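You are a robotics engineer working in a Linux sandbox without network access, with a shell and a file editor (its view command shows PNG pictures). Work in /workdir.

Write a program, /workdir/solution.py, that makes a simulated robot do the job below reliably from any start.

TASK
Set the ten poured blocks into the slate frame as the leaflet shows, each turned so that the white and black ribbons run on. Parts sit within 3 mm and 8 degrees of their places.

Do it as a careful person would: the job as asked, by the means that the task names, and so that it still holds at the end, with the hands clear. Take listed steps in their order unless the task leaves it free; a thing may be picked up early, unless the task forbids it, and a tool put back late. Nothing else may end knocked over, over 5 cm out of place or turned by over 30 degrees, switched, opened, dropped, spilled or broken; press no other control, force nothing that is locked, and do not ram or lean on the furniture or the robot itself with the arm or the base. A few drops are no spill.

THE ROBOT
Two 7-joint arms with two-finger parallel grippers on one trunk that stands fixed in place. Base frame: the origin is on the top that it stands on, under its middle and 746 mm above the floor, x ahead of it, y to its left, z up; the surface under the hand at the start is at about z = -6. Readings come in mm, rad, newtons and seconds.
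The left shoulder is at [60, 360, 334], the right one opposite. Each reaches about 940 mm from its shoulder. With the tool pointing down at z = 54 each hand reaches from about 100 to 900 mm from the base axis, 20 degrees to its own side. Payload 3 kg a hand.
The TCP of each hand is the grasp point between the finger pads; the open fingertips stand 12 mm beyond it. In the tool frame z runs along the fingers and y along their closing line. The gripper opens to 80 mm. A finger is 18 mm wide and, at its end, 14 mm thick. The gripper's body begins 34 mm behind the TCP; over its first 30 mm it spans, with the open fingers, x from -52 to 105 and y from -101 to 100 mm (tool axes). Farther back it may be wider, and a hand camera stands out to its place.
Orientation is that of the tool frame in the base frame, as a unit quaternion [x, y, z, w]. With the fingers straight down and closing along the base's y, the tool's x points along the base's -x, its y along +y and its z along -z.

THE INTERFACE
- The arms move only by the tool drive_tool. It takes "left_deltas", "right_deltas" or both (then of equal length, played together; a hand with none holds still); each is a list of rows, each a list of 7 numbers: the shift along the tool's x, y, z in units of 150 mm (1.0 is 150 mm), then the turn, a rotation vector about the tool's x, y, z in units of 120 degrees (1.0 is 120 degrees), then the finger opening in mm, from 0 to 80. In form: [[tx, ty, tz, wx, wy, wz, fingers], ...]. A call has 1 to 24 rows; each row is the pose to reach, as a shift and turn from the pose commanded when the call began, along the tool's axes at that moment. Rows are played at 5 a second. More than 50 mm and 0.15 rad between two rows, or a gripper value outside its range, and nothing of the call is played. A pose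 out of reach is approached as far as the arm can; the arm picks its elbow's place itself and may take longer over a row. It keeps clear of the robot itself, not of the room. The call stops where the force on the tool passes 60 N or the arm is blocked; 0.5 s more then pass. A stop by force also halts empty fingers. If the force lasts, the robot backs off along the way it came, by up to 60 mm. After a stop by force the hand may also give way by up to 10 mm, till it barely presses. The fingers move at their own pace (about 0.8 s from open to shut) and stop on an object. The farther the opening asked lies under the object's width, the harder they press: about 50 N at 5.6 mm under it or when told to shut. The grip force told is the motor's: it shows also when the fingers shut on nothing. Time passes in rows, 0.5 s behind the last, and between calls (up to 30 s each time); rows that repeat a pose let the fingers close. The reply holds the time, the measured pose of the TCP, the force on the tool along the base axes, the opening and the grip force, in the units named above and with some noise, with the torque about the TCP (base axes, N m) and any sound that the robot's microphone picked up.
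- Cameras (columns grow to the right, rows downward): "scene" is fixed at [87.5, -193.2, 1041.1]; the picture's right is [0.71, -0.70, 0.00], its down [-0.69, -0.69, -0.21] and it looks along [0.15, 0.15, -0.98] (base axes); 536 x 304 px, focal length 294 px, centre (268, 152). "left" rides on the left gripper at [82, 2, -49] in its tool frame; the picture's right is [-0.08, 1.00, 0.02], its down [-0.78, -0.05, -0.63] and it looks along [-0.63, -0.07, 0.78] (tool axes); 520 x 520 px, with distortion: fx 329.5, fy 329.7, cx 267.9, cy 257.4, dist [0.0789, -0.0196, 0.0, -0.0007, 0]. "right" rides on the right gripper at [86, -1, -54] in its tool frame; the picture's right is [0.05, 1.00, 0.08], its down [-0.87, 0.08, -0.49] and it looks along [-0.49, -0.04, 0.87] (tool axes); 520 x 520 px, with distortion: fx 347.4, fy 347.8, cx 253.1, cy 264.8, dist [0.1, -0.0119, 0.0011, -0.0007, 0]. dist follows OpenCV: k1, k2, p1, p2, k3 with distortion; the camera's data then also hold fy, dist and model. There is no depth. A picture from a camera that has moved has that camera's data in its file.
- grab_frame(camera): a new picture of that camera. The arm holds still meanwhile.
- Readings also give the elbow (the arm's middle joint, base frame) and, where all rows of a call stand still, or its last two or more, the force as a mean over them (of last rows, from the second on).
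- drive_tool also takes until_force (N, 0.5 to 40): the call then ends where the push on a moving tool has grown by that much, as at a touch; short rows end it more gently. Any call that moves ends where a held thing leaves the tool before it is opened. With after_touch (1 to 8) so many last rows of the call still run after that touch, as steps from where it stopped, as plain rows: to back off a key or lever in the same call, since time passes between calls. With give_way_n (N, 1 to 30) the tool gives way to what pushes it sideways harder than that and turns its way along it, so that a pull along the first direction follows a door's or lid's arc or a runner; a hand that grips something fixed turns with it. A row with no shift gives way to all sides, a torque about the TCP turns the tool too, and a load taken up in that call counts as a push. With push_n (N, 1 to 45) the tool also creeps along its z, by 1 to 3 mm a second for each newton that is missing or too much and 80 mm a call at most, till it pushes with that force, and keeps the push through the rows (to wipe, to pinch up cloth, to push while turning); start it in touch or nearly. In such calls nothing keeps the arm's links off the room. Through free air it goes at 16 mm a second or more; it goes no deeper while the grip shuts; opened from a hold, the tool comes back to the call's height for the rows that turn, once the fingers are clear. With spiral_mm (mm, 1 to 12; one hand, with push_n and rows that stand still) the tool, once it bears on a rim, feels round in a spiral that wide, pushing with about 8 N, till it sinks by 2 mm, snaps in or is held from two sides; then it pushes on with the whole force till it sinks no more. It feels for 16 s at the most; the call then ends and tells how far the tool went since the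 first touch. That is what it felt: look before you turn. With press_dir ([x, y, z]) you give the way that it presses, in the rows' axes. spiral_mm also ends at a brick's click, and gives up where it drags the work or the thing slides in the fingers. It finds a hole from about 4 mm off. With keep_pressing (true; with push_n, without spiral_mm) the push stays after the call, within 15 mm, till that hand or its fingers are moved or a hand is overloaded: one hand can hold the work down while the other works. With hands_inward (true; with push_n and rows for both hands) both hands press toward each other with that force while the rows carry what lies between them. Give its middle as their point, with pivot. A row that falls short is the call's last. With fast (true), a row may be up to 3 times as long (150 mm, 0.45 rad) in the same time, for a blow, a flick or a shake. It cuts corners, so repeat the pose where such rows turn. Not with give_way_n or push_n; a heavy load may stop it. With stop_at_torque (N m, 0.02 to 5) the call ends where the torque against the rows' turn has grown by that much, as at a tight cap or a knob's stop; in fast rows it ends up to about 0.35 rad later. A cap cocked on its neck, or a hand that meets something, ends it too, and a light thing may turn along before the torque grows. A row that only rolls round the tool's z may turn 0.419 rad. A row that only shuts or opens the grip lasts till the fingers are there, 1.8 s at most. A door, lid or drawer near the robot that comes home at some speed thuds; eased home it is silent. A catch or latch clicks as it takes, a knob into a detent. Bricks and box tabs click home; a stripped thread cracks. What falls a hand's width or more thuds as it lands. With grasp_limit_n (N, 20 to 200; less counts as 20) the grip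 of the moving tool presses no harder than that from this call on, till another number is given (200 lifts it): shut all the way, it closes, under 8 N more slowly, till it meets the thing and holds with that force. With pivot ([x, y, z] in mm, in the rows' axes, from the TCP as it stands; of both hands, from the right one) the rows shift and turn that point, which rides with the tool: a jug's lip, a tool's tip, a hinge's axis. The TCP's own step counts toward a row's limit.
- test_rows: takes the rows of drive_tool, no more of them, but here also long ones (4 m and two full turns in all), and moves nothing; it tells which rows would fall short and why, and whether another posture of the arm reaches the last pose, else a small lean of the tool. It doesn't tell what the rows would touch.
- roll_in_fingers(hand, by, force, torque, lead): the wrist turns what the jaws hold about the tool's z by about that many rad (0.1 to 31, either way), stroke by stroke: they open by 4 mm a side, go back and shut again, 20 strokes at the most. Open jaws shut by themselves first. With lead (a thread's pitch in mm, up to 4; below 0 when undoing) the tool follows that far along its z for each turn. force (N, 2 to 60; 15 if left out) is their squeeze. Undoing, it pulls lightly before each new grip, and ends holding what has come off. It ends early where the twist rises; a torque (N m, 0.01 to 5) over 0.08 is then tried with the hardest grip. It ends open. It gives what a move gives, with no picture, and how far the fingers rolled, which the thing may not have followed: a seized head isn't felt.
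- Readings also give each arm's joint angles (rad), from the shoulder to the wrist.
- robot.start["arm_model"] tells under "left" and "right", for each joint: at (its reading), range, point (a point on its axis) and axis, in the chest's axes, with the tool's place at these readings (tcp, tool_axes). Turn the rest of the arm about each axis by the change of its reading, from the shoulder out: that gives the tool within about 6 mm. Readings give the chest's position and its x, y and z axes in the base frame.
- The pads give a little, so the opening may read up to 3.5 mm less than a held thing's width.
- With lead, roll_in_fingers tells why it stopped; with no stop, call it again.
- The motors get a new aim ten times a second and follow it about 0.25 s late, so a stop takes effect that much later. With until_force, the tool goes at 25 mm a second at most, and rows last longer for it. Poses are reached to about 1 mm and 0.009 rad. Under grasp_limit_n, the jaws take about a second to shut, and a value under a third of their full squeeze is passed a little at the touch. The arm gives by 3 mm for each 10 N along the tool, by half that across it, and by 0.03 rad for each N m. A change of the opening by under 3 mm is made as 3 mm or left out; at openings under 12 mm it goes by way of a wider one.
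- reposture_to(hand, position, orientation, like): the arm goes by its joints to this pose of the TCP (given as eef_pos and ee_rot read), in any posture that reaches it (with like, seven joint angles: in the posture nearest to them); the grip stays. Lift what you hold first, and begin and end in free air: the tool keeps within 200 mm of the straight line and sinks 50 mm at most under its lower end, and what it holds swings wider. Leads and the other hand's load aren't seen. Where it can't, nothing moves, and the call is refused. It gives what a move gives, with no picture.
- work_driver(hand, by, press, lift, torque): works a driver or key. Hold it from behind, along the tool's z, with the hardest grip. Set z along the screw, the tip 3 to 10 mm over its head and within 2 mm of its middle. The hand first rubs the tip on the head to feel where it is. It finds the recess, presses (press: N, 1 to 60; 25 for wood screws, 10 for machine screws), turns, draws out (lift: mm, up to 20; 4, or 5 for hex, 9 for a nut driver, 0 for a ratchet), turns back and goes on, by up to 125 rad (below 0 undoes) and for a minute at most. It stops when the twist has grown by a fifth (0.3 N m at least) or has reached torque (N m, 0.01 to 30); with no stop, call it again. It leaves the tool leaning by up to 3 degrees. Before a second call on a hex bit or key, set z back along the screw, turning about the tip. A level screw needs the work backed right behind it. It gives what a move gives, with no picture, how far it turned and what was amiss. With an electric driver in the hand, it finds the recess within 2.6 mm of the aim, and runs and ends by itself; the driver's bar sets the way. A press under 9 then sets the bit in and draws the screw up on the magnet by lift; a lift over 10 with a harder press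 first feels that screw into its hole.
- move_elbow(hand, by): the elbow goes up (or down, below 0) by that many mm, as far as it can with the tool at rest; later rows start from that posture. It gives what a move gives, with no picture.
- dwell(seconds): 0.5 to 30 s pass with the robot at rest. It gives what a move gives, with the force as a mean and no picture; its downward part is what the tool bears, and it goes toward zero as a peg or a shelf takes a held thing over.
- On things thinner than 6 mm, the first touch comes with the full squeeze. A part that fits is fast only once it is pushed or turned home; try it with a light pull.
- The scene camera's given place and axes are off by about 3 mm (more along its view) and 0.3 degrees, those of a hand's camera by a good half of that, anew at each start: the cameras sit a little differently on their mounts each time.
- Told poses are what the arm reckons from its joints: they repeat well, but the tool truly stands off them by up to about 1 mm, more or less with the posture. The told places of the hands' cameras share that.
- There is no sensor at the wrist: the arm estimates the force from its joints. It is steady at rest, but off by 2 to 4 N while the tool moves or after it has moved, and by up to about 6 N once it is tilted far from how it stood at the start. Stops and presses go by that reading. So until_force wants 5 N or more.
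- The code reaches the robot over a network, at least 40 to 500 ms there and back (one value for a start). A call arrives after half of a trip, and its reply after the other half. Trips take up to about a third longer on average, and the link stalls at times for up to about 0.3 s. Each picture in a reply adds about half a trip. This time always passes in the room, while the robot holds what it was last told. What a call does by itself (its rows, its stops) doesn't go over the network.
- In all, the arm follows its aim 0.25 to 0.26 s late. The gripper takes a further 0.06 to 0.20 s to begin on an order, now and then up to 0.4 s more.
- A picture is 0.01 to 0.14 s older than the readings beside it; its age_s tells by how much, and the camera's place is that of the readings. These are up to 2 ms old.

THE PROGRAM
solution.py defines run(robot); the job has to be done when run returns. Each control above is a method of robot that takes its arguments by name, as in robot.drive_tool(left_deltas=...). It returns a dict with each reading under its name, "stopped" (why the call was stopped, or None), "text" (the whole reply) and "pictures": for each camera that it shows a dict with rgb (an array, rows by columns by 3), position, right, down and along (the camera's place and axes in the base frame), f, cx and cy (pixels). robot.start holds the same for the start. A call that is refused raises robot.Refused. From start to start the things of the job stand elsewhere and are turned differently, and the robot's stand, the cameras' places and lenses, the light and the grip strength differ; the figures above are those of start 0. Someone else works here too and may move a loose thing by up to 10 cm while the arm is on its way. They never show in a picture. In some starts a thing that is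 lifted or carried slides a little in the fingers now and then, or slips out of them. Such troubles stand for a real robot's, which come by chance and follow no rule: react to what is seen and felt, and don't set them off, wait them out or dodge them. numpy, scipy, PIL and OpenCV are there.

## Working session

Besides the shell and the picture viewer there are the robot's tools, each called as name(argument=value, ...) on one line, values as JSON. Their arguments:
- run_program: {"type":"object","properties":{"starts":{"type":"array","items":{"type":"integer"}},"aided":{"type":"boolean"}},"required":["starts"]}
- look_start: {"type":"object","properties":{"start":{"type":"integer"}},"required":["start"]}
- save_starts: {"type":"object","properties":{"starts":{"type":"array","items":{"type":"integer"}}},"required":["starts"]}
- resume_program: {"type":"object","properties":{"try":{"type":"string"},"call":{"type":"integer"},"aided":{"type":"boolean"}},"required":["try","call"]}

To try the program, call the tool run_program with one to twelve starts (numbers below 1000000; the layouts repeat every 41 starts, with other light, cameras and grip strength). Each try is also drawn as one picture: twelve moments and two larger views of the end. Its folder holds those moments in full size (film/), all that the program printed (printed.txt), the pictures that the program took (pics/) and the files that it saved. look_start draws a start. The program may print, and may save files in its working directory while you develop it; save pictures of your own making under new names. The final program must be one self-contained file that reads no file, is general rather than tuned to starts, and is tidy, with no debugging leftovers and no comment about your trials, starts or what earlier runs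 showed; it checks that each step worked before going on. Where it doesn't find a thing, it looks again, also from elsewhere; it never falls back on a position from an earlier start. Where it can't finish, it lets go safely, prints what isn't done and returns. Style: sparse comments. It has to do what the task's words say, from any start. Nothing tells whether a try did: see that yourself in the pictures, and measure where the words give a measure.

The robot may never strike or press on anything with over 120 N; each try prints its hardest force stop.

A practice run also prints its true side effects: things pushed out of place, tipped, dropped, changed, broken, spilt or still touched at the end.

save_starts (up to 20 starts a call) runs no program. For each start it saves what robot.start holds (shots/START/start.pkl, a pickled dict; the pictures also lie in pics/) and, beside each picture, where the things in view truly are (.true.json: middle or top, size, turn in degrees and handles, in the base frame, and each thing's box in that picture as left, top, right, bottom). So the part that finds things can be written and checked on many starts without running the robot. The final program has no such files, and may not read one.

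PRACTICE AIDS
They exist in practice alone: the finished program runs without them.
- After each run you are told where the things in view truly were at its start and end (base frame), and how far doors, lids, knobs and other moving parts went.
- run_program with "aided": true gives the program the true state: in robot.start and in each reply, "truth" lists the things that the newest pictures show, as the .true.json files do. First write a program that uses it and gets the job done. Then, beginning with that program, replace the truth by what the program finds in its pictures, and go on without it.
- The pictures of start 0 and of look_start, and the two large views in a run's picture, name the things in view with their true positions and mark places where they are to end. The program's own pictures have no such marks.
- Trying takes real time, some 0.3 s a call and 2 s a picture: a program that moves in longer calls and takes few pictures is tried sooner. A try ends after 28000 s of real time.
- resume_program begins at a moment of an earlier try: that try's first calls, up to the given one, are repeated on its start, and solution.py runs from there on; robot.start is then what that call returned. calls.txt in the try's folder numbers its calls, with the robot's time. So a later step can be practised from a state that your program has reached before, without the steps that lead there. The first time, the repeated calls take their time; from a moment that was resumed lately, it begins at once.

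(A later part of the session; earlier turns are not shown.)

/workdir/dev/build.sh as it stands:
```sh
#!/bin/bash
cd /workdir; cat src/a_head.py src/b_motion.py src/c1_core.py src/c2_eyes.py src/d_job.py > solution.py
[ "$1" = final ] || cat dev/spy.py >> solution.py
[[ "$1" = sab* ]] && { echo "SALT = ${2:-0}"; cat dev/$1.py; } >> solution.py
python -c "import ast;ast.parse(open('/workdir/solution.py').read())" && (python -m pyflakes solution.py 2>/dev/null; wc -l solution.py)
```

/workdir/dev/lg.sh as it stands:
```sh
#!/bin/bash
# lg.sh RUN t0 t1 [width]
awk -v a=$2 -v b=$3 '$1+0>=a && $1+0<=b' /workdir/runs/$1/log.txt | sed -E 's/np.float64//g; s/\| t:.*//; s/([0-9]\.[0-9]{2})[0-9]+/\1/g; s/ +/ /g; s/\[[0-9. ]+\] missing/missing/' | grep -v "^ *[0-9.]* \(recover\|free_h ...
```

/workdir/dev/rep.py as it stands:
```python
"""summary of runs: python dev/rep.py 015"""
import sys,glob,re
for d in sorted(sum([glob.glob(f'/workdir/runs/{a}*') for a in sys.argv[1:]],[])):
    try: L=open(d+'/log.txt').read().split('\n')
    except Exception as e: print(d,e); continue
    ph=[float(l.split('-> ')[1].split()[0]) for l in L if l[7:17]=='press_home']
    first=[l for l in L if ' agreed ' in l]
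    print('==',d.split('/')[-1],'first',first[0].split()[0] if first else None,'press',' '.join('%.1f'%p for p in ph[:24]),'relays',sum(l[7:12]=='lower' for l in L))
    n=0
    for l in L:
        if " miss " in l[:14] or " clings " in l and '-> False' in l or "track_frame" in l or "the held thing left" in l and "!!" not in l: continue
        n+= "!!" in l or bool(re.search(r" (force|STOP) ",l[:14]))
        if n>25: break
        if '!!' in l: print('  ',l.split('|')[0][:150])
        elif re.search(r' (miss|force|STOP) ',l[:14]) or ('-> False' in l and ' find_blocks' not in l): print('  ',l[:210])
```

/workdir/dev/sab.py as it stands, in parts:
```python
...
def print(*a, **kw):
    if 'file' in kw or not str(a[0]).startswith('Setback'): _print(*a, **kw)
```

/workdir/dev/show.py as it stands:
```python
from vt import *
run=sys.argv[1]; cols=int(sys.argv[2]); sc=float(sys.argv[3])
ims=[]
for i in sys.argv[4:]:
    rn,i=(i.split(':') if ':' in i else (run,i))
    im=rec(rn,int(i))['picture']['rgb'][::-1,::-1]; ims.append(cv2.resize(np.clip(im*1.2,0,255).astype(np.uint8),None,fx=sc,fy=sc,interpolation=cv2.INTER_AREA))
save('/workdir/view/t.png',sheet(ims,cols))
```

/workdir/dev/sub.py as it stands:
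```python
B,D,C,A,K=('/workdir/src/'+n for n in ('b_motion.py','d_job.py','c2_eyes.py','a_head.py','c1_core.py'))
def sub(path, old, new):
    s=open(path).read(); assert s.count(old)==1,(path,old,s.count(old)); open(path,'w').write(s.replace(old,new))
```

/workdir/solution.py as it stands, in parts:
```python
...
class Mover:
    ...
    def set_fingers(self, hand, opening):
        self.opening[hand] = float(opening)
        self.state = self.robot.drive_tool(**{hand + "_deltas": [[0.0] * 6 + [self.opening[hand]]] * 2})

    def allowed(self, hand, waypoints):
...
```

run_program(starts=[239,135,7,141,138,126], aided=true)

```text
start 239: the program ran to its end; ended at 500 s after 290 calls; force stops 0; side effects: none; picture: runs/043_start239/film.png
truly, at the start (base frame, mm): slate frame middle [278.0, 330.0, 5.0], turned -178.0 degrees; low purple block middle [481.0, 110.0, 4.0], turned 54.0 degrees; tall purple block middle [419.0, 497.0, 12.0], turned 157.0 degrees; tall blue block middle [454.0, 600.0, 12.0], turned -175.0 degrees; low blue block middle [255.0, 472.0, 4.0], turned 24.0 degrees; low green block middle [263.0, 590.0, 4.0], turned 113.0 degrees; tall green block middle [168.0, -115.0, 12.0], turned 11.0 degrees; tall yellow block middle [104.0, 102.0, 12.0], turned -84.0 degrees; low yellow block middle [400.0, 61.0, 4.0], turned 177.0 degrees; tall red block middle [365.0, 183.0, 12.0], turned -136.0 degrees; leaflet middle [632.0, 343.0, 118.0], turned -88.0 degrees
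truly, at the end (base frame, mm): slate frame middle [319.0, 326.0, 5.0], turned -178.0 degrees; low purple block middle [428.0, 295.0, 15.0], turned -178.0 degrees; tall purple block middle [426.0, 350.0, 23.0], turned -178.0 degrees; tall blue block middle [374.0, 294.0, 23.0], turned -178.0 degrees; low blue block middle [373.0, 347.0, 15.0], turned -178.0 degrees; low green block middle [320.0, 292.0, 15.0], turned -178.0 degrees; tall green block middle [318.0, 346.0, 23.0], turned -178.0 degrees; tall yellow block middle [267.0, 290.0, 23.0], turned -178.0 degrees; low yellow block middle [265.0, 343.0, 15.0], turned -178.0 degrees; low red block middle [213.0, 288.0, 15.0], turned -178.0 degrees; tall red block middle [212.0, 342.0, 23.0], turned -178.0 degrees
All ten blocks sit in the frame as the leaflet shows.
t 500 cpu 29 pics 50

start 135: the program ran to its end; ended at 579 s after 314 calls; force stops 0; side effects: none; picture: runs/043_start135/film.png
truly, at the start (base frame, mm): slate frame middle [426.0, 23.0, 9.0], turned -86.0 degrees; low purple block middle [389.0, 291.0, 8.0], turned -154.0 degrees; tall purple block middle [177.0, 58.0, 16.0], turned 106.0 degrees; tall blue block middle [599.0, 326.0, 16.0], turned 14.0 degrees; low blue block middle [527.0, -238.0, 8.0], turned -165.0 degrees; low green block middle [290.0, 71.0, 8.0], turned 23.0 degrees; tall green block middle [191.0, -128.0, 16.0], turned 89.0 degrees; tall yellow block middle [233.0, 206.0, 16.0], turned -175.0 degrees; low yellow block middle [255.0, -358.0, 8.0], turned 125.0 degrees; low red block middle [258.0, 294.0, 8.0], turned -16.0 degrees; tall red block middle [382.0, -266.0, 16.0], turned 42.0 degrees; leaflet middle [683.0, 39.0, 121.0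], turned -93.0 degrees
truly, at the end (base frame, mm): slate frame middle [427.0, 23.0, 9.0], turned -86.0 degrees; low purple block middle [454.0, 141.0, 20.0], turned -85.0 degrees; tall purple block middle [396.0, 137.0, 28.0], turned -86.0 degrees; tall blue block middle [458.0, 84.0, 28.0], turned -85.0 degrees; low blue block middle [400.0, 79.0, 20.0], turned -86.0 degrees; low green block middle [463.0, 26.0, 20.0], turned -86.0 degrees; tall green block middle [406.0, 21.0, 28.0], turned -85.0 degrees; tall yellow block middle [467.0, -31.0, 28.0], turned -85.0 degrees; low yellow block middle [410.0, -37.0, 20.0], turned -86.0 degrees; low red block middle [472.0, -90.0, 20.0], turned -85.0 degrees; tall red block middle [415.0, -94.0, 28.0], turned -85.0 degrees
Setback: the left hand fell short: stopped in row 4 (left hand): the held thing left the tool; the commanded pose is now the measured one
Setback: the right hand fell short: stopped in row 5 (right hand): the held thing left the tool; the commanded pose is now the measured one
All ten blocks sit in the frame as the leaflet shows.
t 579 cpu 40 pics 61

start 7: the program ran to its end; ended at 436 s after 288 calls; force stops 0; side effects: none; picture: runs/043_start7/film.png
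truly, at the start (base frame, mm): slate frame middle [416.0, 218.0, 9.0], turned -133.0 degrees; low purple block middle [578.0, 342.0, 8.0], turned -2.0 degrees; tall purple block middle [547.0, 181.0, 16.0], turned 57.0 degrees; tall blue block middle [181.0, -44.0, 16.0], turned 65.0 degrees; low blue block middle [680.0, 309.0, 8.0], turned -2.0 degrees; low green block middle [93.0, 229.0, 8.0], turned -2.0 degrees; tall green block middle [182.0, 115.0, 16.0], turned -78.0 degrees; tall yellow block middle [465.0, 64.0, 16.0], turned -121.0 degrees; low yellow block middle [229.0, 294.0, 8.0], turned 0.0 degrees; low red block middle [414.0, 460.0, 8.0], turned -78.0 degrees; tall red block middle [309.0, 63.0, 16.0], turned -76.0 degrees; leaflet middle [628.0, -25.0, 143.0], turned -135.0 degrees
truly, at the end (base frame, mm): slate frame middle [416.0, 218.0, 9.0], turned -133.0 degrees; low purple block middle [511.0, 271.0, 19.0], turned -133.0 degrees; tall purple block middle [474.0, 306.0, 26.0], turned -133.0 degrees; tall blue block middle [475.0, 233.0, 26.0], turned -133.0 degrees; low blue block middle [437.0, 268.0, 19.0], turned -133.0 degrees; low green block middle [440.0, 196.0, 19.0], turned -133.0 degrees; tall green block middle [401.0, 231.0, 26.0], turned -133.0 degrees; tall yellow block middle [404.0, 158.0, 26.0], turned -133.0 degrees; low yellow block middle [366.0, 193.0, 19.0], turned -133.0 degrees; low red block middle [369.0, 120.0, 19.0], turned -133.0 degrees; tall red block middle [331.0, 156.0, 26.0], turned -133.0 degrees
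All ten blocks sit in the frame as the leaflet shows.
t 436 cpu 31 pics 55

start 141: the program ran to its end; ended at 527 s after 348 calls; force stops 0; side effects: none; picture: runs/043_start141/film.png
truly, at the start (base frame, mm): slate frame middle [317.0, 138.0, 1.0], turned -84.0 degrees; low purple block middle [171.0, 218.0, 1.0], turned -47.0 degrees; tall purple block middle [390.0, -157.0, 8.0], turned 5.0 degrees; tall blue block middle [403.0, 335.0, 8.0], turned 67.0 degrees; low blue block middle [482.0, -37.0, 1.0], turned 122.0 degrees; low green block middle [313.0, 536.0, 1.0], turned -137.0 degrees; tall green block middle [506.0, -160.0, 8.0], turned 151.0 degrees; tall yellow block middle [457.0, 156.0, 8.0], turned 54.0 degrees; low yellow block middle [137.0, 13.0, 1.0], turned -20.0 degrees; low red block middle [285.0, -112.0, 1.0], turned 82.0 degrees; tall red block middle [117.0, 144.0, 8.0], turned -81.0 degrees; leaflet middle [633.0, 114.0, 121.0], turned -82.0 degrees
truly, at the end (base frame, mm): slate frame middle [317.0, 138.0, 1.0], turned -84.0 degrees; low purple block middle [340.0, 253.0, 12.0], turned -84.0 degrees; tall purple block middle [285.0, 247.0, 20.0], turned -84.0 degrees; tall blue block middle [345.0, 198.0, 20.0], turned -83.0 degrees; low blue block middle [291.0, 192.0, 12.0], turned -84.0 degrees; low green block middle [352.0, 142.0, 12.0], turned -84.0 degrees; tall green block middle [297.0, 137.0, 20.0], turned -84.0 degrees; tall yellow block middle [359.0, 87.0, 20.0], turned -83.0 degrees; low yellow block middle [302.0, 80.0, 12.0], turned -84.0 degrees; low red block middle [364.0, 32.0, 12.0], turned -84.0 degrees; tall red block middle [309.0, 25.0, 20.0], turned -84.0 degrees
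Setback: the right hand fell short: stopped in row 5 (right hand): the held thing left the tool; the commanded pose is now the measured one
Setback: the right hand fell short: stopped in row 5 (right hand): the held thing left the tool; the commanded pose is now the measured one
Setback: the right hand fell short: stopped in row 5 (right hand): the held thing left the tool; the commanded pose is now the measured one
All ten blocks sit in the frame as the leaflet shows.
t 527 cpu 54 pics 70

start 138: the program ran to its end; ended at 407 s after 281 calls; force stops 0; side effects: none; picture: runs/043_start138/film.png
truly, at the start (base frame, mm): slate frame middle [477.0, 165.0, 7.0], turned -148.0 degrees; low purple block middle [562.0, 332.0, 6.0], turned 99.0 degrees; tall purple block middle [447.0, 401.0, 14.0], turned -38.0 degrees; tall blue block middle [230.0, -61.0, 14.0], turned -1.0 degrees; low blue block middle [46.0, 233.0, 6.0], turned 143.0 degrees; low green block middle [779.0, 317.0, 6.0], turned 166.0 degrees; tall green block middle [163.0, -11.0, 14.0], turned 5.0 degrees; tall yellow block middle [343.0, -13.0, 14.0], turned 105.0 degrees; low yellow block middle [196.0, 166.0, 6.0], turned 79.0 degrees; low red block middle [394.0, 356.0, 6.0], turned -132.0 degrees; tall red block middle [632.0, 260.0, 14.0], turned 20.0 degrees; leaflet middle [550.0, -61.0, 139.0], turned -138.0 degrees
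truly, at the end (base frame, mm): slate frame middle [477.0, 165.0, 7.0], turned -148.0 degrees; low purple block middle [581.0, 193.0, 17.0], turned -148.0 degrees; tall purple block middle [554.0, 236.0, 24.0], turned -148.0 degrees; tall blue block middle [538.0, 165.0, 24.0], turned -148.0 degrees; low blue block middle [510.0, 209.0, 17.0], turned -148.0 degrees; low green block middle [494.0, 138.0, 17.0], turned -148.0 degrees; tall green block middle [466.0, 181.0, 24.0], turned -147.0 degrees; tall yellow block middle [451.0, 110.0, 24.0], turned -148.0 degrees; low yellow block middle [423.0, 154.0, 17.0], turned -149.0 degrees; low red block middle [407.0, 83.0, 17.0], turned -148.0 degrees; tall red block middle [378.0, 126.0, 24.0], turned -148.0 degrees
Setback: the left hand fell short: stopped in row 4 (left hand): the arm was blocked (arm near the robot's body); the commanded pose is now the measured one
All ten blocks sit in the frame as the leaflet shows.
t 407 cpu 36 pics 53

start 126: the program ran to its end; ended at 398 s after 272 calls; force stops 1, the hardest at 60 N; side effects: none; picture: runs/043_start126/film.png
truly, at the start (base frame, mm): slate frame middle [375.0, -84.0, 6.0], turned -92.0 degrees; low purple block middle [201.0, -147.0, 6.0], turned 68.0 degrees; tall purple block middle [219.0, -239.0, 13.0], turned 67.0 degrees; tall blue block middle [292.0, -342.0, 13.0], turned -15.0 degrees; low blue block middle [333.0, -271.0, 6.0], turned 115.0 degrees; low green block middle [182.0, 163.0, 6.0], turned -26.0 degrees; tall green block middle [461.0, 112.0, 13.0], turned -171.0 degrees; tall yellow block middle [423.0, -325.0, 13.0], turned 172.0 degrees; low yellow block middle [457.0, 234.0, 6.0], turned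 126.0 degrees; low red block middle [254.0, -12.0, 6.0], turned -95.0 degrees; tall red block middle [492.0, -45.0, 13.0], turned -116.0 degrees; leaflet middle [666.0, -35.0, 124.0], turned -90.0 degrees
truly, at the end (base frame, mm): slate frame middle [378.0, -85.0, 6.0], turned -93.0 degrees; low purple block middle [414.0, 15.0, 16.0], turned -92.0 degrees; tall purple block middle [363.0, 16.0, 23.0], turned -93.0 degrees; tall blue block middle [411.0, -36.0, 23.0], turned -92.0 degrees; low blue block middle [361.0, -34.0, 16.0], turned -91.0 degrees; low green block middle [409.0, -86.0, 16.0], turned -93.0 degrees; tall green block middle [359.0, -85.0, 23.0], turned -92.0 degrees; tall yellow block middle [407.0, -138.0, 23.0], turned -93.0 degrees; low yellow block middle [357.0, -135.0, 16.0], turned -93.0 degrees; low red block middle [404.0, -188.0, 16.0], turned -92.0 degrees; tall red block middle [354.0, -186.0, 23.0], turned -93.0 degrees
All ten blocks sit in the frame as the leaflet shows.
t 398 cpu 25 pics 50
```

```bash
cd /workdir; python dev/rep.py 043; for d in runs/043_*; do echo $d; grep -E -B1 -A4 "press_home.*-> ([4-9]|1[0-9])\." $d/log.txt | grep -v locate_load | cut -c1-200; done
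```

```text
== 043_start126 first 52.5 press 2.6 2.3 6.7 -0.3 5.7 1.6 1.8 1.4 0.3 1.4 0.7 0.3 relays 0
     99.9 STOP 73 drive_tool set_fingers<let_go<insert<transfer stopped in row 1 (right hand): the force on the tool passed its limit at 60 N (the readings are from after the stop); the commanded pose is now the m
== 043_start135 first 85.9 press 2.0 0.8 -0.3 0.5 0.2 -0.5 -0.3 0.5 0.2 0.3 relays 0
    410.1 !! work the left hand fell short: stopped in row 4 (left hand): the held thing left the tool; the commanded pose is now the measured one 
    484.0 !! pick the right hand fell short: stopped in row 5 (right hand): the held thing left the tool; the commanded pose is now the measured one 
== 043_start138 first 52.4 press 2.2 3.0 3.2 2.6 0.4 0.8 0.6 0.5 0.2 0.5 relays 2
    141.8 STOP 106 drive_tool drive<drive<move<carry stopped in row 4 (left hand): the arm was blocked (arm near the robot's body); the commanded pose is now the measured one []
    143.4 force left move carry stopped in row 4 (left hand): the arm was blocked (arm near the robot's body); the commanded pose is now the measured one [ 91.9  204.1   70.6   -2.29   0.85] [0.7, 0.1, -1.1] [ 0.8
    143.4 !! set_down the left hand fell short: stopped in row 4 (left hand): the arm was blocked (arm near the robot's body); the commanded pose is now 
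== 043_start141 first 51.7 press 1.3 2.3 1.9 1.1 0.7 0.5 0.5 4.1 0.9 0.6 -0.1 relays 1
    230.4 !! pick the right hand fell short: stopped in row 5 (right hand): the held thing left the tool; the commanded pose is now the measured one 
    332.1 !! pick the right hand fell short: stopped in row 5 (right hand): the held thing left the tool; the commanded pose is now the measured one 
    413.4 !! pick the right hand fell short: stopped in row 5 (right hand): the held thing left the tool; the commanded pose is now the measured one 
== 043_start239 first 52.2 press 1.3 1.2 1.8 1.2 0.5 1.3 0.7 0.8 8.2 0.6 1.2 relays 2
== 043_start7 first 55.9 press 0.4 0.6 1.5 0.7 1.1 7.8 0.6 1.6 1.9 0.6 1.1 relays 1
runs/043_start126
 137.5 track_frame [[v20]] -> True S[0.83 0.83 0.69 0.32 0.35 0.35] [375.01 -82.99 267.56  -5.41  43.07] err[0.01 1.01 0.54]
 143.0 press_home [right [407.52 -83.24  31.38   1.53   0.03]] -> 6.72  [ 0.58  0.44  6.72 -0.   -0.  ][-0.2, -1.0, 1.4]
 145.5 track_frame [[v21 v22] True] -> True S[0.84 0.84 0.70 0.29 0.52 0.29] [375.12 -83.1  267.54  -5.29  43.07] err[0.12 0.9  0.52]
 151.8 press_home [right [407.2  -83.31  32.21   1.53   0.03]] -> -0.31  [ 0.1   0.51 -0.31 -0.   -0.  ][1.3, -0.1, 3.6]
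--
 178.3 track_frame [[v25]] -> True S[0.88 0.88 0.71 0.34 0.64 0.14] [373.41 -83.1  267.31  -5.72  43.07] err[-1.59  0.9   0.29]
 184.2 press_home [left [357.31 -31.13  26.06   1.54   0.  ]] -> 5.74  [ 0.09  0.13  5.74 -0.    0.  ][0.1, -0.8, -0.8]
 186.6 track_frame [[v26 v27] True] -> True S[0.89 0.89 0.71 0.36 0.64 0.24] [373.54 -83.41 267.47  -5.92  43.07] err[-1.46  0.59 -0.55]
 192.8 press_home [left [356.96 -31.11  25.13   1.55   0.  ]] -> 1.57  [ 0.14 -0.19  1.57  0.    0.  ][-0.2, -0.2, -0.1]
runs/043_start135
runs/043_start138
runs/043_start141
 371.3 track_frame [[v49]] -> True S[0.74 0.74 0.40 0.27 0.53 0.24] [315.81 138.42 276.43 -11.18  47.61] err[-1.19  0.42  0.41]
 378.6 press_home [right [294.49 136.36  33.27  -3.03   0.  ]] -> 4.13  [ 0.01  0.04  4.13  0.   -0.  ][1.3, -0.8, 1.4]
 381.0 track_frame [[v50 v51] True] -> True S[0.77 0.77 0.77 0.41 0.23 0.52 0.25] [316.07 138.34 276.37 -11.28  47.61] err[-0.93  0.34  0.35]
 387.8 press_home [right [294.53 136.29  35.86  -3.03   0.02]] -> 0.94  [0.57 0.21 0.94 0.   0.  ][1.5, -1.4, -0.7]
runs/043_start239
 429.2 track_frame [[v41]] -> True S[0.67 0.69 0.38 0.23 0.47 0.28] [320.97 324.53 181.93  -8.21  45.89] err[ 1.97 -0.47 -0.09]
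 436.3 press_home [left [375.85 293.64  35.25  -3.11   0.  ]] -> 8.25  [ 0.05 -0.34  8.25 -0.    0.01][-1.8, -1.8, 0.6]
 439.6 track_frame [[v42 v43] True] -> True S[0.64 0.70 0.70 0.41 0.24 0.57 0.27] [317.24 324.44 181.93  -8.31  45.89] err[-1.76 -0.56 -0.08]
 447.7 press_home [left [372.01 294.1   35.6   -3.11   0.  ]] -> 0.60  [-0.01 -0.1   0.6   0.    0.  ][-1.9, -2.0, 0.8]
runs/043_start7
 256.7 track_frame [[v31]] -> True S[0.83 0.83 0.31 0.37 0.48 0.26] [417.31 218.95 226.67   0.19  44.22] err[ 1.31  0.95 -0.35]
 263.2 press_home [right [331.87 157.48  43.33   0.82   0.01]] -> 7.77  [ 0.13  0.42  7.77 -0.    0.01][-0.5, -2.5, -0.3]
 266.0 track_frame [[v32 v33] True] -> True S[0.78 0.78 0.39 0.29 0.43 0.24] [416.73 218.16 226.63   0.17  44.22] err[ 0.73  0.16 -0.39]
 272.9 press_home [right [331.19 156.17  43.41   0.81   0.01]] -> 0.59  [ 0.51  0.33  0.59  0.01 -0.  ][-0.9, -3.4, 2.1]
```

```bash
cd /workdir; awk '$1>=68 && $1<=77' runs/043_start126/all.txt | sed -E 's/left_[a-z_ ]+: [^;]*; //g; s/chest[^;]*;?//g; s/right_elbow[^;]*;//' | cut -c1-700; dev/lg.sh 043_start126 75 112 240; ls runs/043_start126/film
```

```text
69 drive_tool drive<drive<move<insert t: 96.5 ; right_eef_pos: [354.8, -133.7, 39.8] ; right_ee_rot: [0.721, 0.693, -0.001, 0.0] ; right_contact_force: [-0.5, -0.1, 1.1] ; right_moment: [0.01, -0.01, 0.08] ; right_opening: 41.8 ; right_finger_force: 66.8 ; right_joint angles: [-0.524, 0.515, 0.922, 2.66, -1.225, 0.431, -3.15] ;  right joints allow a turn about the tool's z of: [6.283, -0.524] ;  
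70 drive_tool drive<drive<move<insert t: 97.3 ; right_eef_pos: [353.9, -133.8, 38.1] ; right_ee_rot: [0.721, 0.693, -0.001, 0.0] ; right_contact_force: [0.1, -0.4, 0.8] ; right_moment: [0.12, 0.05, 0.1] ; right_opening: 41.8 ; right_finger_force: 67.4 ; right_joint angles: [-0.517, 0.518, 0.915, 2.658, -1.236, 0.429, -3.14] ;  right joints allow a turn about the tool's z of: [6.283, -0.524] ;  
71 drive_tool drive<drive<move<insert t: 98.1 ; right_eef_pos: [354.4, -133.8, 36.5] ; right_ee_rot: [0.721, 0.693, -0.001, 0.0] ; right_contact_force: [-0.2, -0.2, 1.2] ; right_moment: [0.12, 0.11, 0.11] ; right_opening: 41.8 ; right_finger_force: 67.3 ; right_joint angles: [-0.511, 0.525, 0.906, 2.655, -1.244, 0.429, -3.135] ;  right joints allow a turn about the tool's z of: [6.283, -0.524] ;  
72 drive_tool drive<drive<press_home t: 99.9 ; right_eef_pos: [354.6, -133.8, 28.0] ; right_ee_rot: [0.721, 0.693, -0.003, 0.006] ; right_contact_force: [1.0, -1.0, 1.4] ; right_moment: [0.15, 0.17, 0.12] ; right_opening: 41.8 ; right_finger_force: 67.0 ; right_joint angles: [-0.471, 0.548, 0.866, 2.637, -1.292, 0.438, -3.094] ;  right joints allow a turn about the tool's z of: [6.283, -0.524] ;  
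73 drive_tool set_fingers<let_go<insert<transfer t: 100.8 ; right_eef_pos: [354.2, -133.9, 28.0] ; right_ee_rot: [0.72, 0.693, -0.004, 0.004] ; right_contact_force: [0.9, -1.2, 0.1] ; right_mean force: [-0.18, -4.31, 10.86] ; right_moment: [0.1, 0.18, 0.06] ; right_opening: 42.8 ; right_finger_force: 6.5 ; right_joint angles: [-0.475, 0.55, 0.867, 2.637, -1.286, 0.438, -3.101] ;  right joints allow a turn about the tool's z of: [6.283, -0.524] ;   stops so far: 1, the hardest at 60 N ; stopped in row 1 (right hand): the force on the tool passed its limit at 60 N (the readings are from after the stop); the commanded pose is now the measured one
74 drive_tool drive<drive<move<let_go t: 102.0 ; right_eef_pos: [355.0, -134.0, 82.5] ; right_ee_rot: [0.72, 0.693, -0.004, 0.004] ; right_contact_force: [0.0, -1.0, -1.4] ; right_moment: [0.15, 0.08, 0.03] ; right_opening: 49.8 ; right_finger_force: 0.2 ; right_joint angles: [-0.759, 0.384, 1.211, 2.73, -0.956, 0.456, -3.341] ;  right joints allow a turn about the tool's z of: [5.934, -0.349] ;   stops so far: 1, the hardest at 60 N
77 drive_tool drive<drive<move<go t: 107.2 ; right_eef_pos: [480.6, -270.0, 302.3] ; right_ee_rot: [0.997, 0.036, 0.061, -0.002] ; right_contact_force: [0.8, -0.3, -1.2] ; right_moment: [0.07, 0.05, 0.08] ; right_opening: 49.8 ; right_finger_force: 0.2 ; right_joint angles: [-1.613, 1.037, 2.004, 2.498, -1.018, 1.302, -2.251] ;  right joints allow a turn about the tool's z of: [4.887, -1.396] ;   stops so far: 1, the hardest at 60 N
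 77.0 agreed -> T(40 right [0, 0, 0, False] 57 False) 
 83.0 find_blocks [[v16] False] -> S[0.64 0.70] missing []
 83.0 locate_block [v16 7] -> True S[0.64 0.70] [456.03 234.99 -5.59 2.19 0. 0. ]err[-0.97 0.99 -3.17 -0.7 ] tilt0
 90.0 pick [7 T(40 right [0, 0, 0, False] 57 False)] -> True 
 94.9 locate_load [v17 L(7 [-0.2 0.84 12.45] [0.18 0.18 0.12])] -> True S[0.74 0.74 0.73 0.71] err[ 0.41 -0.56 -2.25 -0.87] tilt0
 94.9 track_frame [[v17]] -> True S[0.84 0.84 0.77 0.46 0.83 0.30] [375.98 -84.38 267.6 -5.26 43.07] err[ 0.98 -0.38 -0.42]
 99.9 press_home [right [ 354.18 -133.75 25.68 -1.61 -0. ]] -> 2.32 [ 0.42 -0.05 2.32 0. -0.01][1.0, -1.0, 1.4]
 99.9 STOP 73 drive_tool set_fingers<let_go<insert<transfer stopped in row 1 (right hand): the force on the tool passed its limit at 60 N (the readings are from after the stop); the commanded pose is now the measured one []
 102.0 clings [v18 L(7 [-0.2 0.84 12.45] [0.18 0.18 0.12])] -> False S[0.21 0.26] 
 102.0 find_blocks [[v18] True] -> S[0.64 0.69 0.77 0.76 0.77 0.77] missing []
 102.0 locate_block [v18 7] -> True S[0.64 0.69 0.77 0.76 0.77 0.77] [ 354.99 -133.97 5.16 -1.61 0. 0. ]err[-0.01 -0.97 -2.42 0.72] tilt0
 102.0 track_frame [[v18]] -> True S[0.84 0.84 0.69 0.47 0.85 0.25] [375.52 -84.26 267.5 -5.21 43.07] err[ 0.52 -0.26 0.48]
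 102.0 confirm [7 v18] -> None 
 102.0 find_blocks [[]] -> S[] missing []
00_0s.png
01_23s.png
02_40s.png
03_63s.png
04_88s.png
05_116s.png
06_140s.png
07_175s.png
08_220s.png
09_276s.png
10_325s.png
11_398s.png
```

```bash
cd /workdir; grep -h "passed its limit" runs/*/all.txt | awk '{print $1,$2,$3}' | head -20; grep -l "passed its limit" runs/*/all.txt; cat > dev/t35.py <<'E'
import glob,re,numpy as np
rows=[]
for f in sorted(glob.glob('/workdir/runs/0[2-4]*/all.txt')):
    L=open(f).read().split('\n')
    for i,l in enumerate(L):
        if 'set_fingers<let_go' in l and 'press_home' in L[i-1]:
            m=re.search(r'(left|right)_mean force: \[([^\]]*)\]',l)
            hs=[h for h in('left','right') if float(re.search(h+r'_finger_force: ([-\d.]+)',L[i-1]).group(1))>10]
            if not hs: continue
            h=hs[0]; m=re.search(h+r'_mean force: \[([^\]]*)\]',l)
            g=lambda s,k: np.array(eval(re.search(h+'_'+k+r': (\[[^\]]*\]|[-\d.]+)',s).group(1)))
            if not m: continue
            rows.append((np.linalg.norm(np.array(eval(m.group(1)))-g(l,'contact_force')),f.split('/')[-2],l.split()[0],m.group(1),g(L[i-1],'contact_force'),g(L[i-1],'finger_force'),g(l,'eef_pos')-g(L[i-1],'eef_pos'),g(l,'joint angles')))
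rows.sort(key=lambda r:-r[0]); print(len(rows))
np.set_printoptions(suppress=True,precision=2,linewidth=200)
for r in rows[:14]: print('%.1f'%r[0],*r[1:])
print(np.percentile([r[5] for r in rows],[0,10,50,90,100]))
E
python dev/t35.py; cd dev; python show.py 043_start126 2 1.4 17 18
```

```text
115 drive_tool drive<drive<press_home
116 drive_tool drive<drive<press_home
73 drive_tool set_fingers<let_go<insert<transfer
runs/016_start24/all.txt
runs/043_start126/all.txt
852
11.3 043_start126 73 -0.18, -4.31, 10.86 [ 1.  -1.   1.4] 67.0 [-0.4 -0.1  0. ] [-0.47  0.55  0.87  2.64 -1.29  0.44 -3.1 ]
1.9 033_start62 792 1.89, 0.31, -0.23 [3.  1.1 2.3] 36.5 [-1.  -0.1 -2.3] [ 1.01  0.9  -0.1   1.46  0.11  0.79 -1.64]
1.8 036_start133 271 0.25, -1.81, 0.43 [ 0.8 -4.1  2.2] 41.6 [-0.2  0.5 -1.2] [ 0.42  0.47  0.5   2.39 -0.6   0.4  -3.24]
1.7 020_start8 260 2.25, 0.46, 3.54 [2.7 1.3 5.5] 60.5 [-0.3 -0.4 -0.6] [ 0.91  0.9   0.43  1.6  -0.51  0.76 -0.83]
1.7 029_start41 557 0.46, -0.51, 0.97 [1.2 0.3 4.5] 39.5 [-0.7  0.7 -1.2] [ 0.47  0.54  0.37  2.27 -0.42  0.42  1.1 ]
1.6 032_start61 804 0.04, 0.16, 2.06 [ 1.4 -1.   3.8] 32.0 [-0.5  0.3 -1.9] [ 0.46  0.54  0.21  2.24 -0.29  0.4   0.14]
1.6 036_start137 207 -1.51, 1.21, 2.42 [-1.8  0.6  0.8] 37.9 [ 0.   0.1 -0.9] [ 2.08 -0.61 -2.11  2.72 -1.46  0.51 -2.24]
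1.5 037_start146 99 1.6, 1.25, -0.83 [-1.9  1.4  1.2] 53.3 [1.2 0.1 0. ] [-0.29  0.72  0.89  2.4  -1.21  0.57 -1.79]
1.4 033_start62 491 1.87, 0.63, 0.95 [2.3 0.7 3.1] 37.0 [ 0.   0.1 -1.8] [ 1.13  1.04  0.15  1.22 -0.15  0.89  0.36]
1.4 022_start2 582 0.88, 0.14, 2.06 [1.4 2.6 2.9] 46.2 [-0.3 -0.2 -1.3] [-1.61 -0.62  2.54  2.2   0.7   0.52 -1.08]
1.4 037_start145 169 0.26, -0.98, 2.49 [ 0.5 -0.2  5.4] 41.2 [-1.3  0.4 -1.2] [ 0.93  0.6  -0.01  2.07  0.05  0.48  0.85]
1.4 025_start16 285 0.77, -0.87, 2.35 [ 3.8 -2.1  2.4] 51.8 [-0.7 -0.1 -0.3] [ 0.69  0.34 -0.37  2.76  1.    0.15 -0.65]
1.3 037_start151 249 -0.88, -0.51, -1.94 [-1.7 -0.8  0.4] 65.5 [ 0.1  0.2 -0.9] [ 0.65  0.63  0.33  2.07 -0.41  0.52 -0.33]
1.3 020_start8 155 2.24, 1.46, 4.28 [ 1.1 -0.6  5.7] 60.5 [ 0.1 -1.  -1.8] [ 1.21  0.83 -0.29  1.62  0.3   1.04 -3.18]
[15.2  25.9  42.7  63.99 67.6 ]
```

View /workdir/view/t.png

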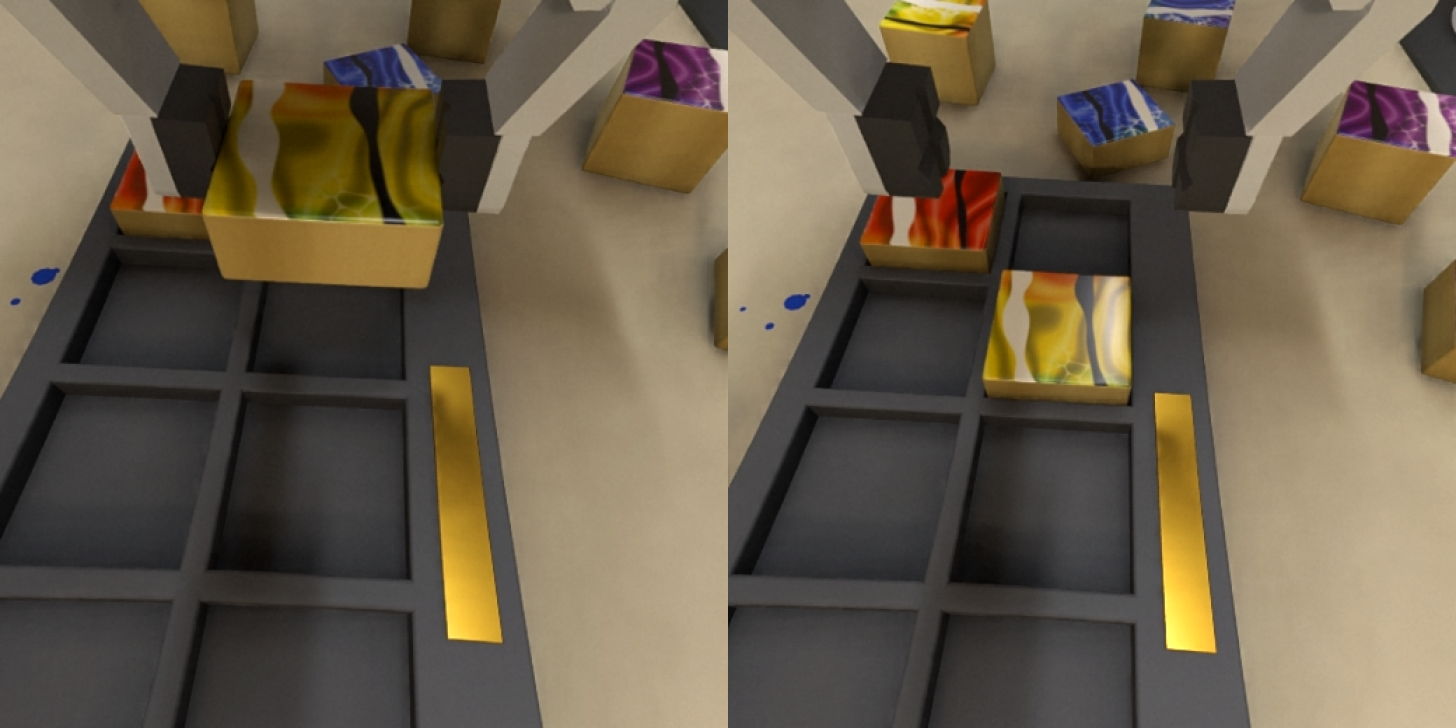

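```bash
cd /workdir; grep -h "passed its limit" runs/016_start24/all.txt | grep -o "stops so far.*" | cut -c1-200; cd dev; python - <<'E'
from sub import *
sub(D, '''        self.state = self.robot.drive_tool(**{hand + "_deltas": [[0.0] * 6 + [self.opening[hand]]] * 2})
''', '''        for _ in range(2):  # a stop halts the fingers too
            self.state = self.robot.drive_tool(**{hand + "_deltas": [[0.0] * 6 + [self.opening[hand]]] * 2})
            if not self.state["stopped"]:
                break
''')
E
cd /workdir; dev/build.sh final; python dev/lint.py; grep -nE "truth|open\(|pickle|dev only|practice" solution.py; cp solution.py dev/final_044.py
```

```text
stops so far: 1, the hardest at 90 N ; stopped in row 7 (right hand): the force on the tool passed its limit at 90 N (the readings are from after the stop); the commanded pose is now the measured one
stops so far: 2, the hardest at 91 N ; stopped in row 3 (right hand): the force on the tool passed its limit at 91 N (the readings are from after the stop); the commanded pose is now the measured one
1943 solution.py
unused globals ['run']
unused methods []
unused attrs set()
unused local hover {'self'}
long []
```

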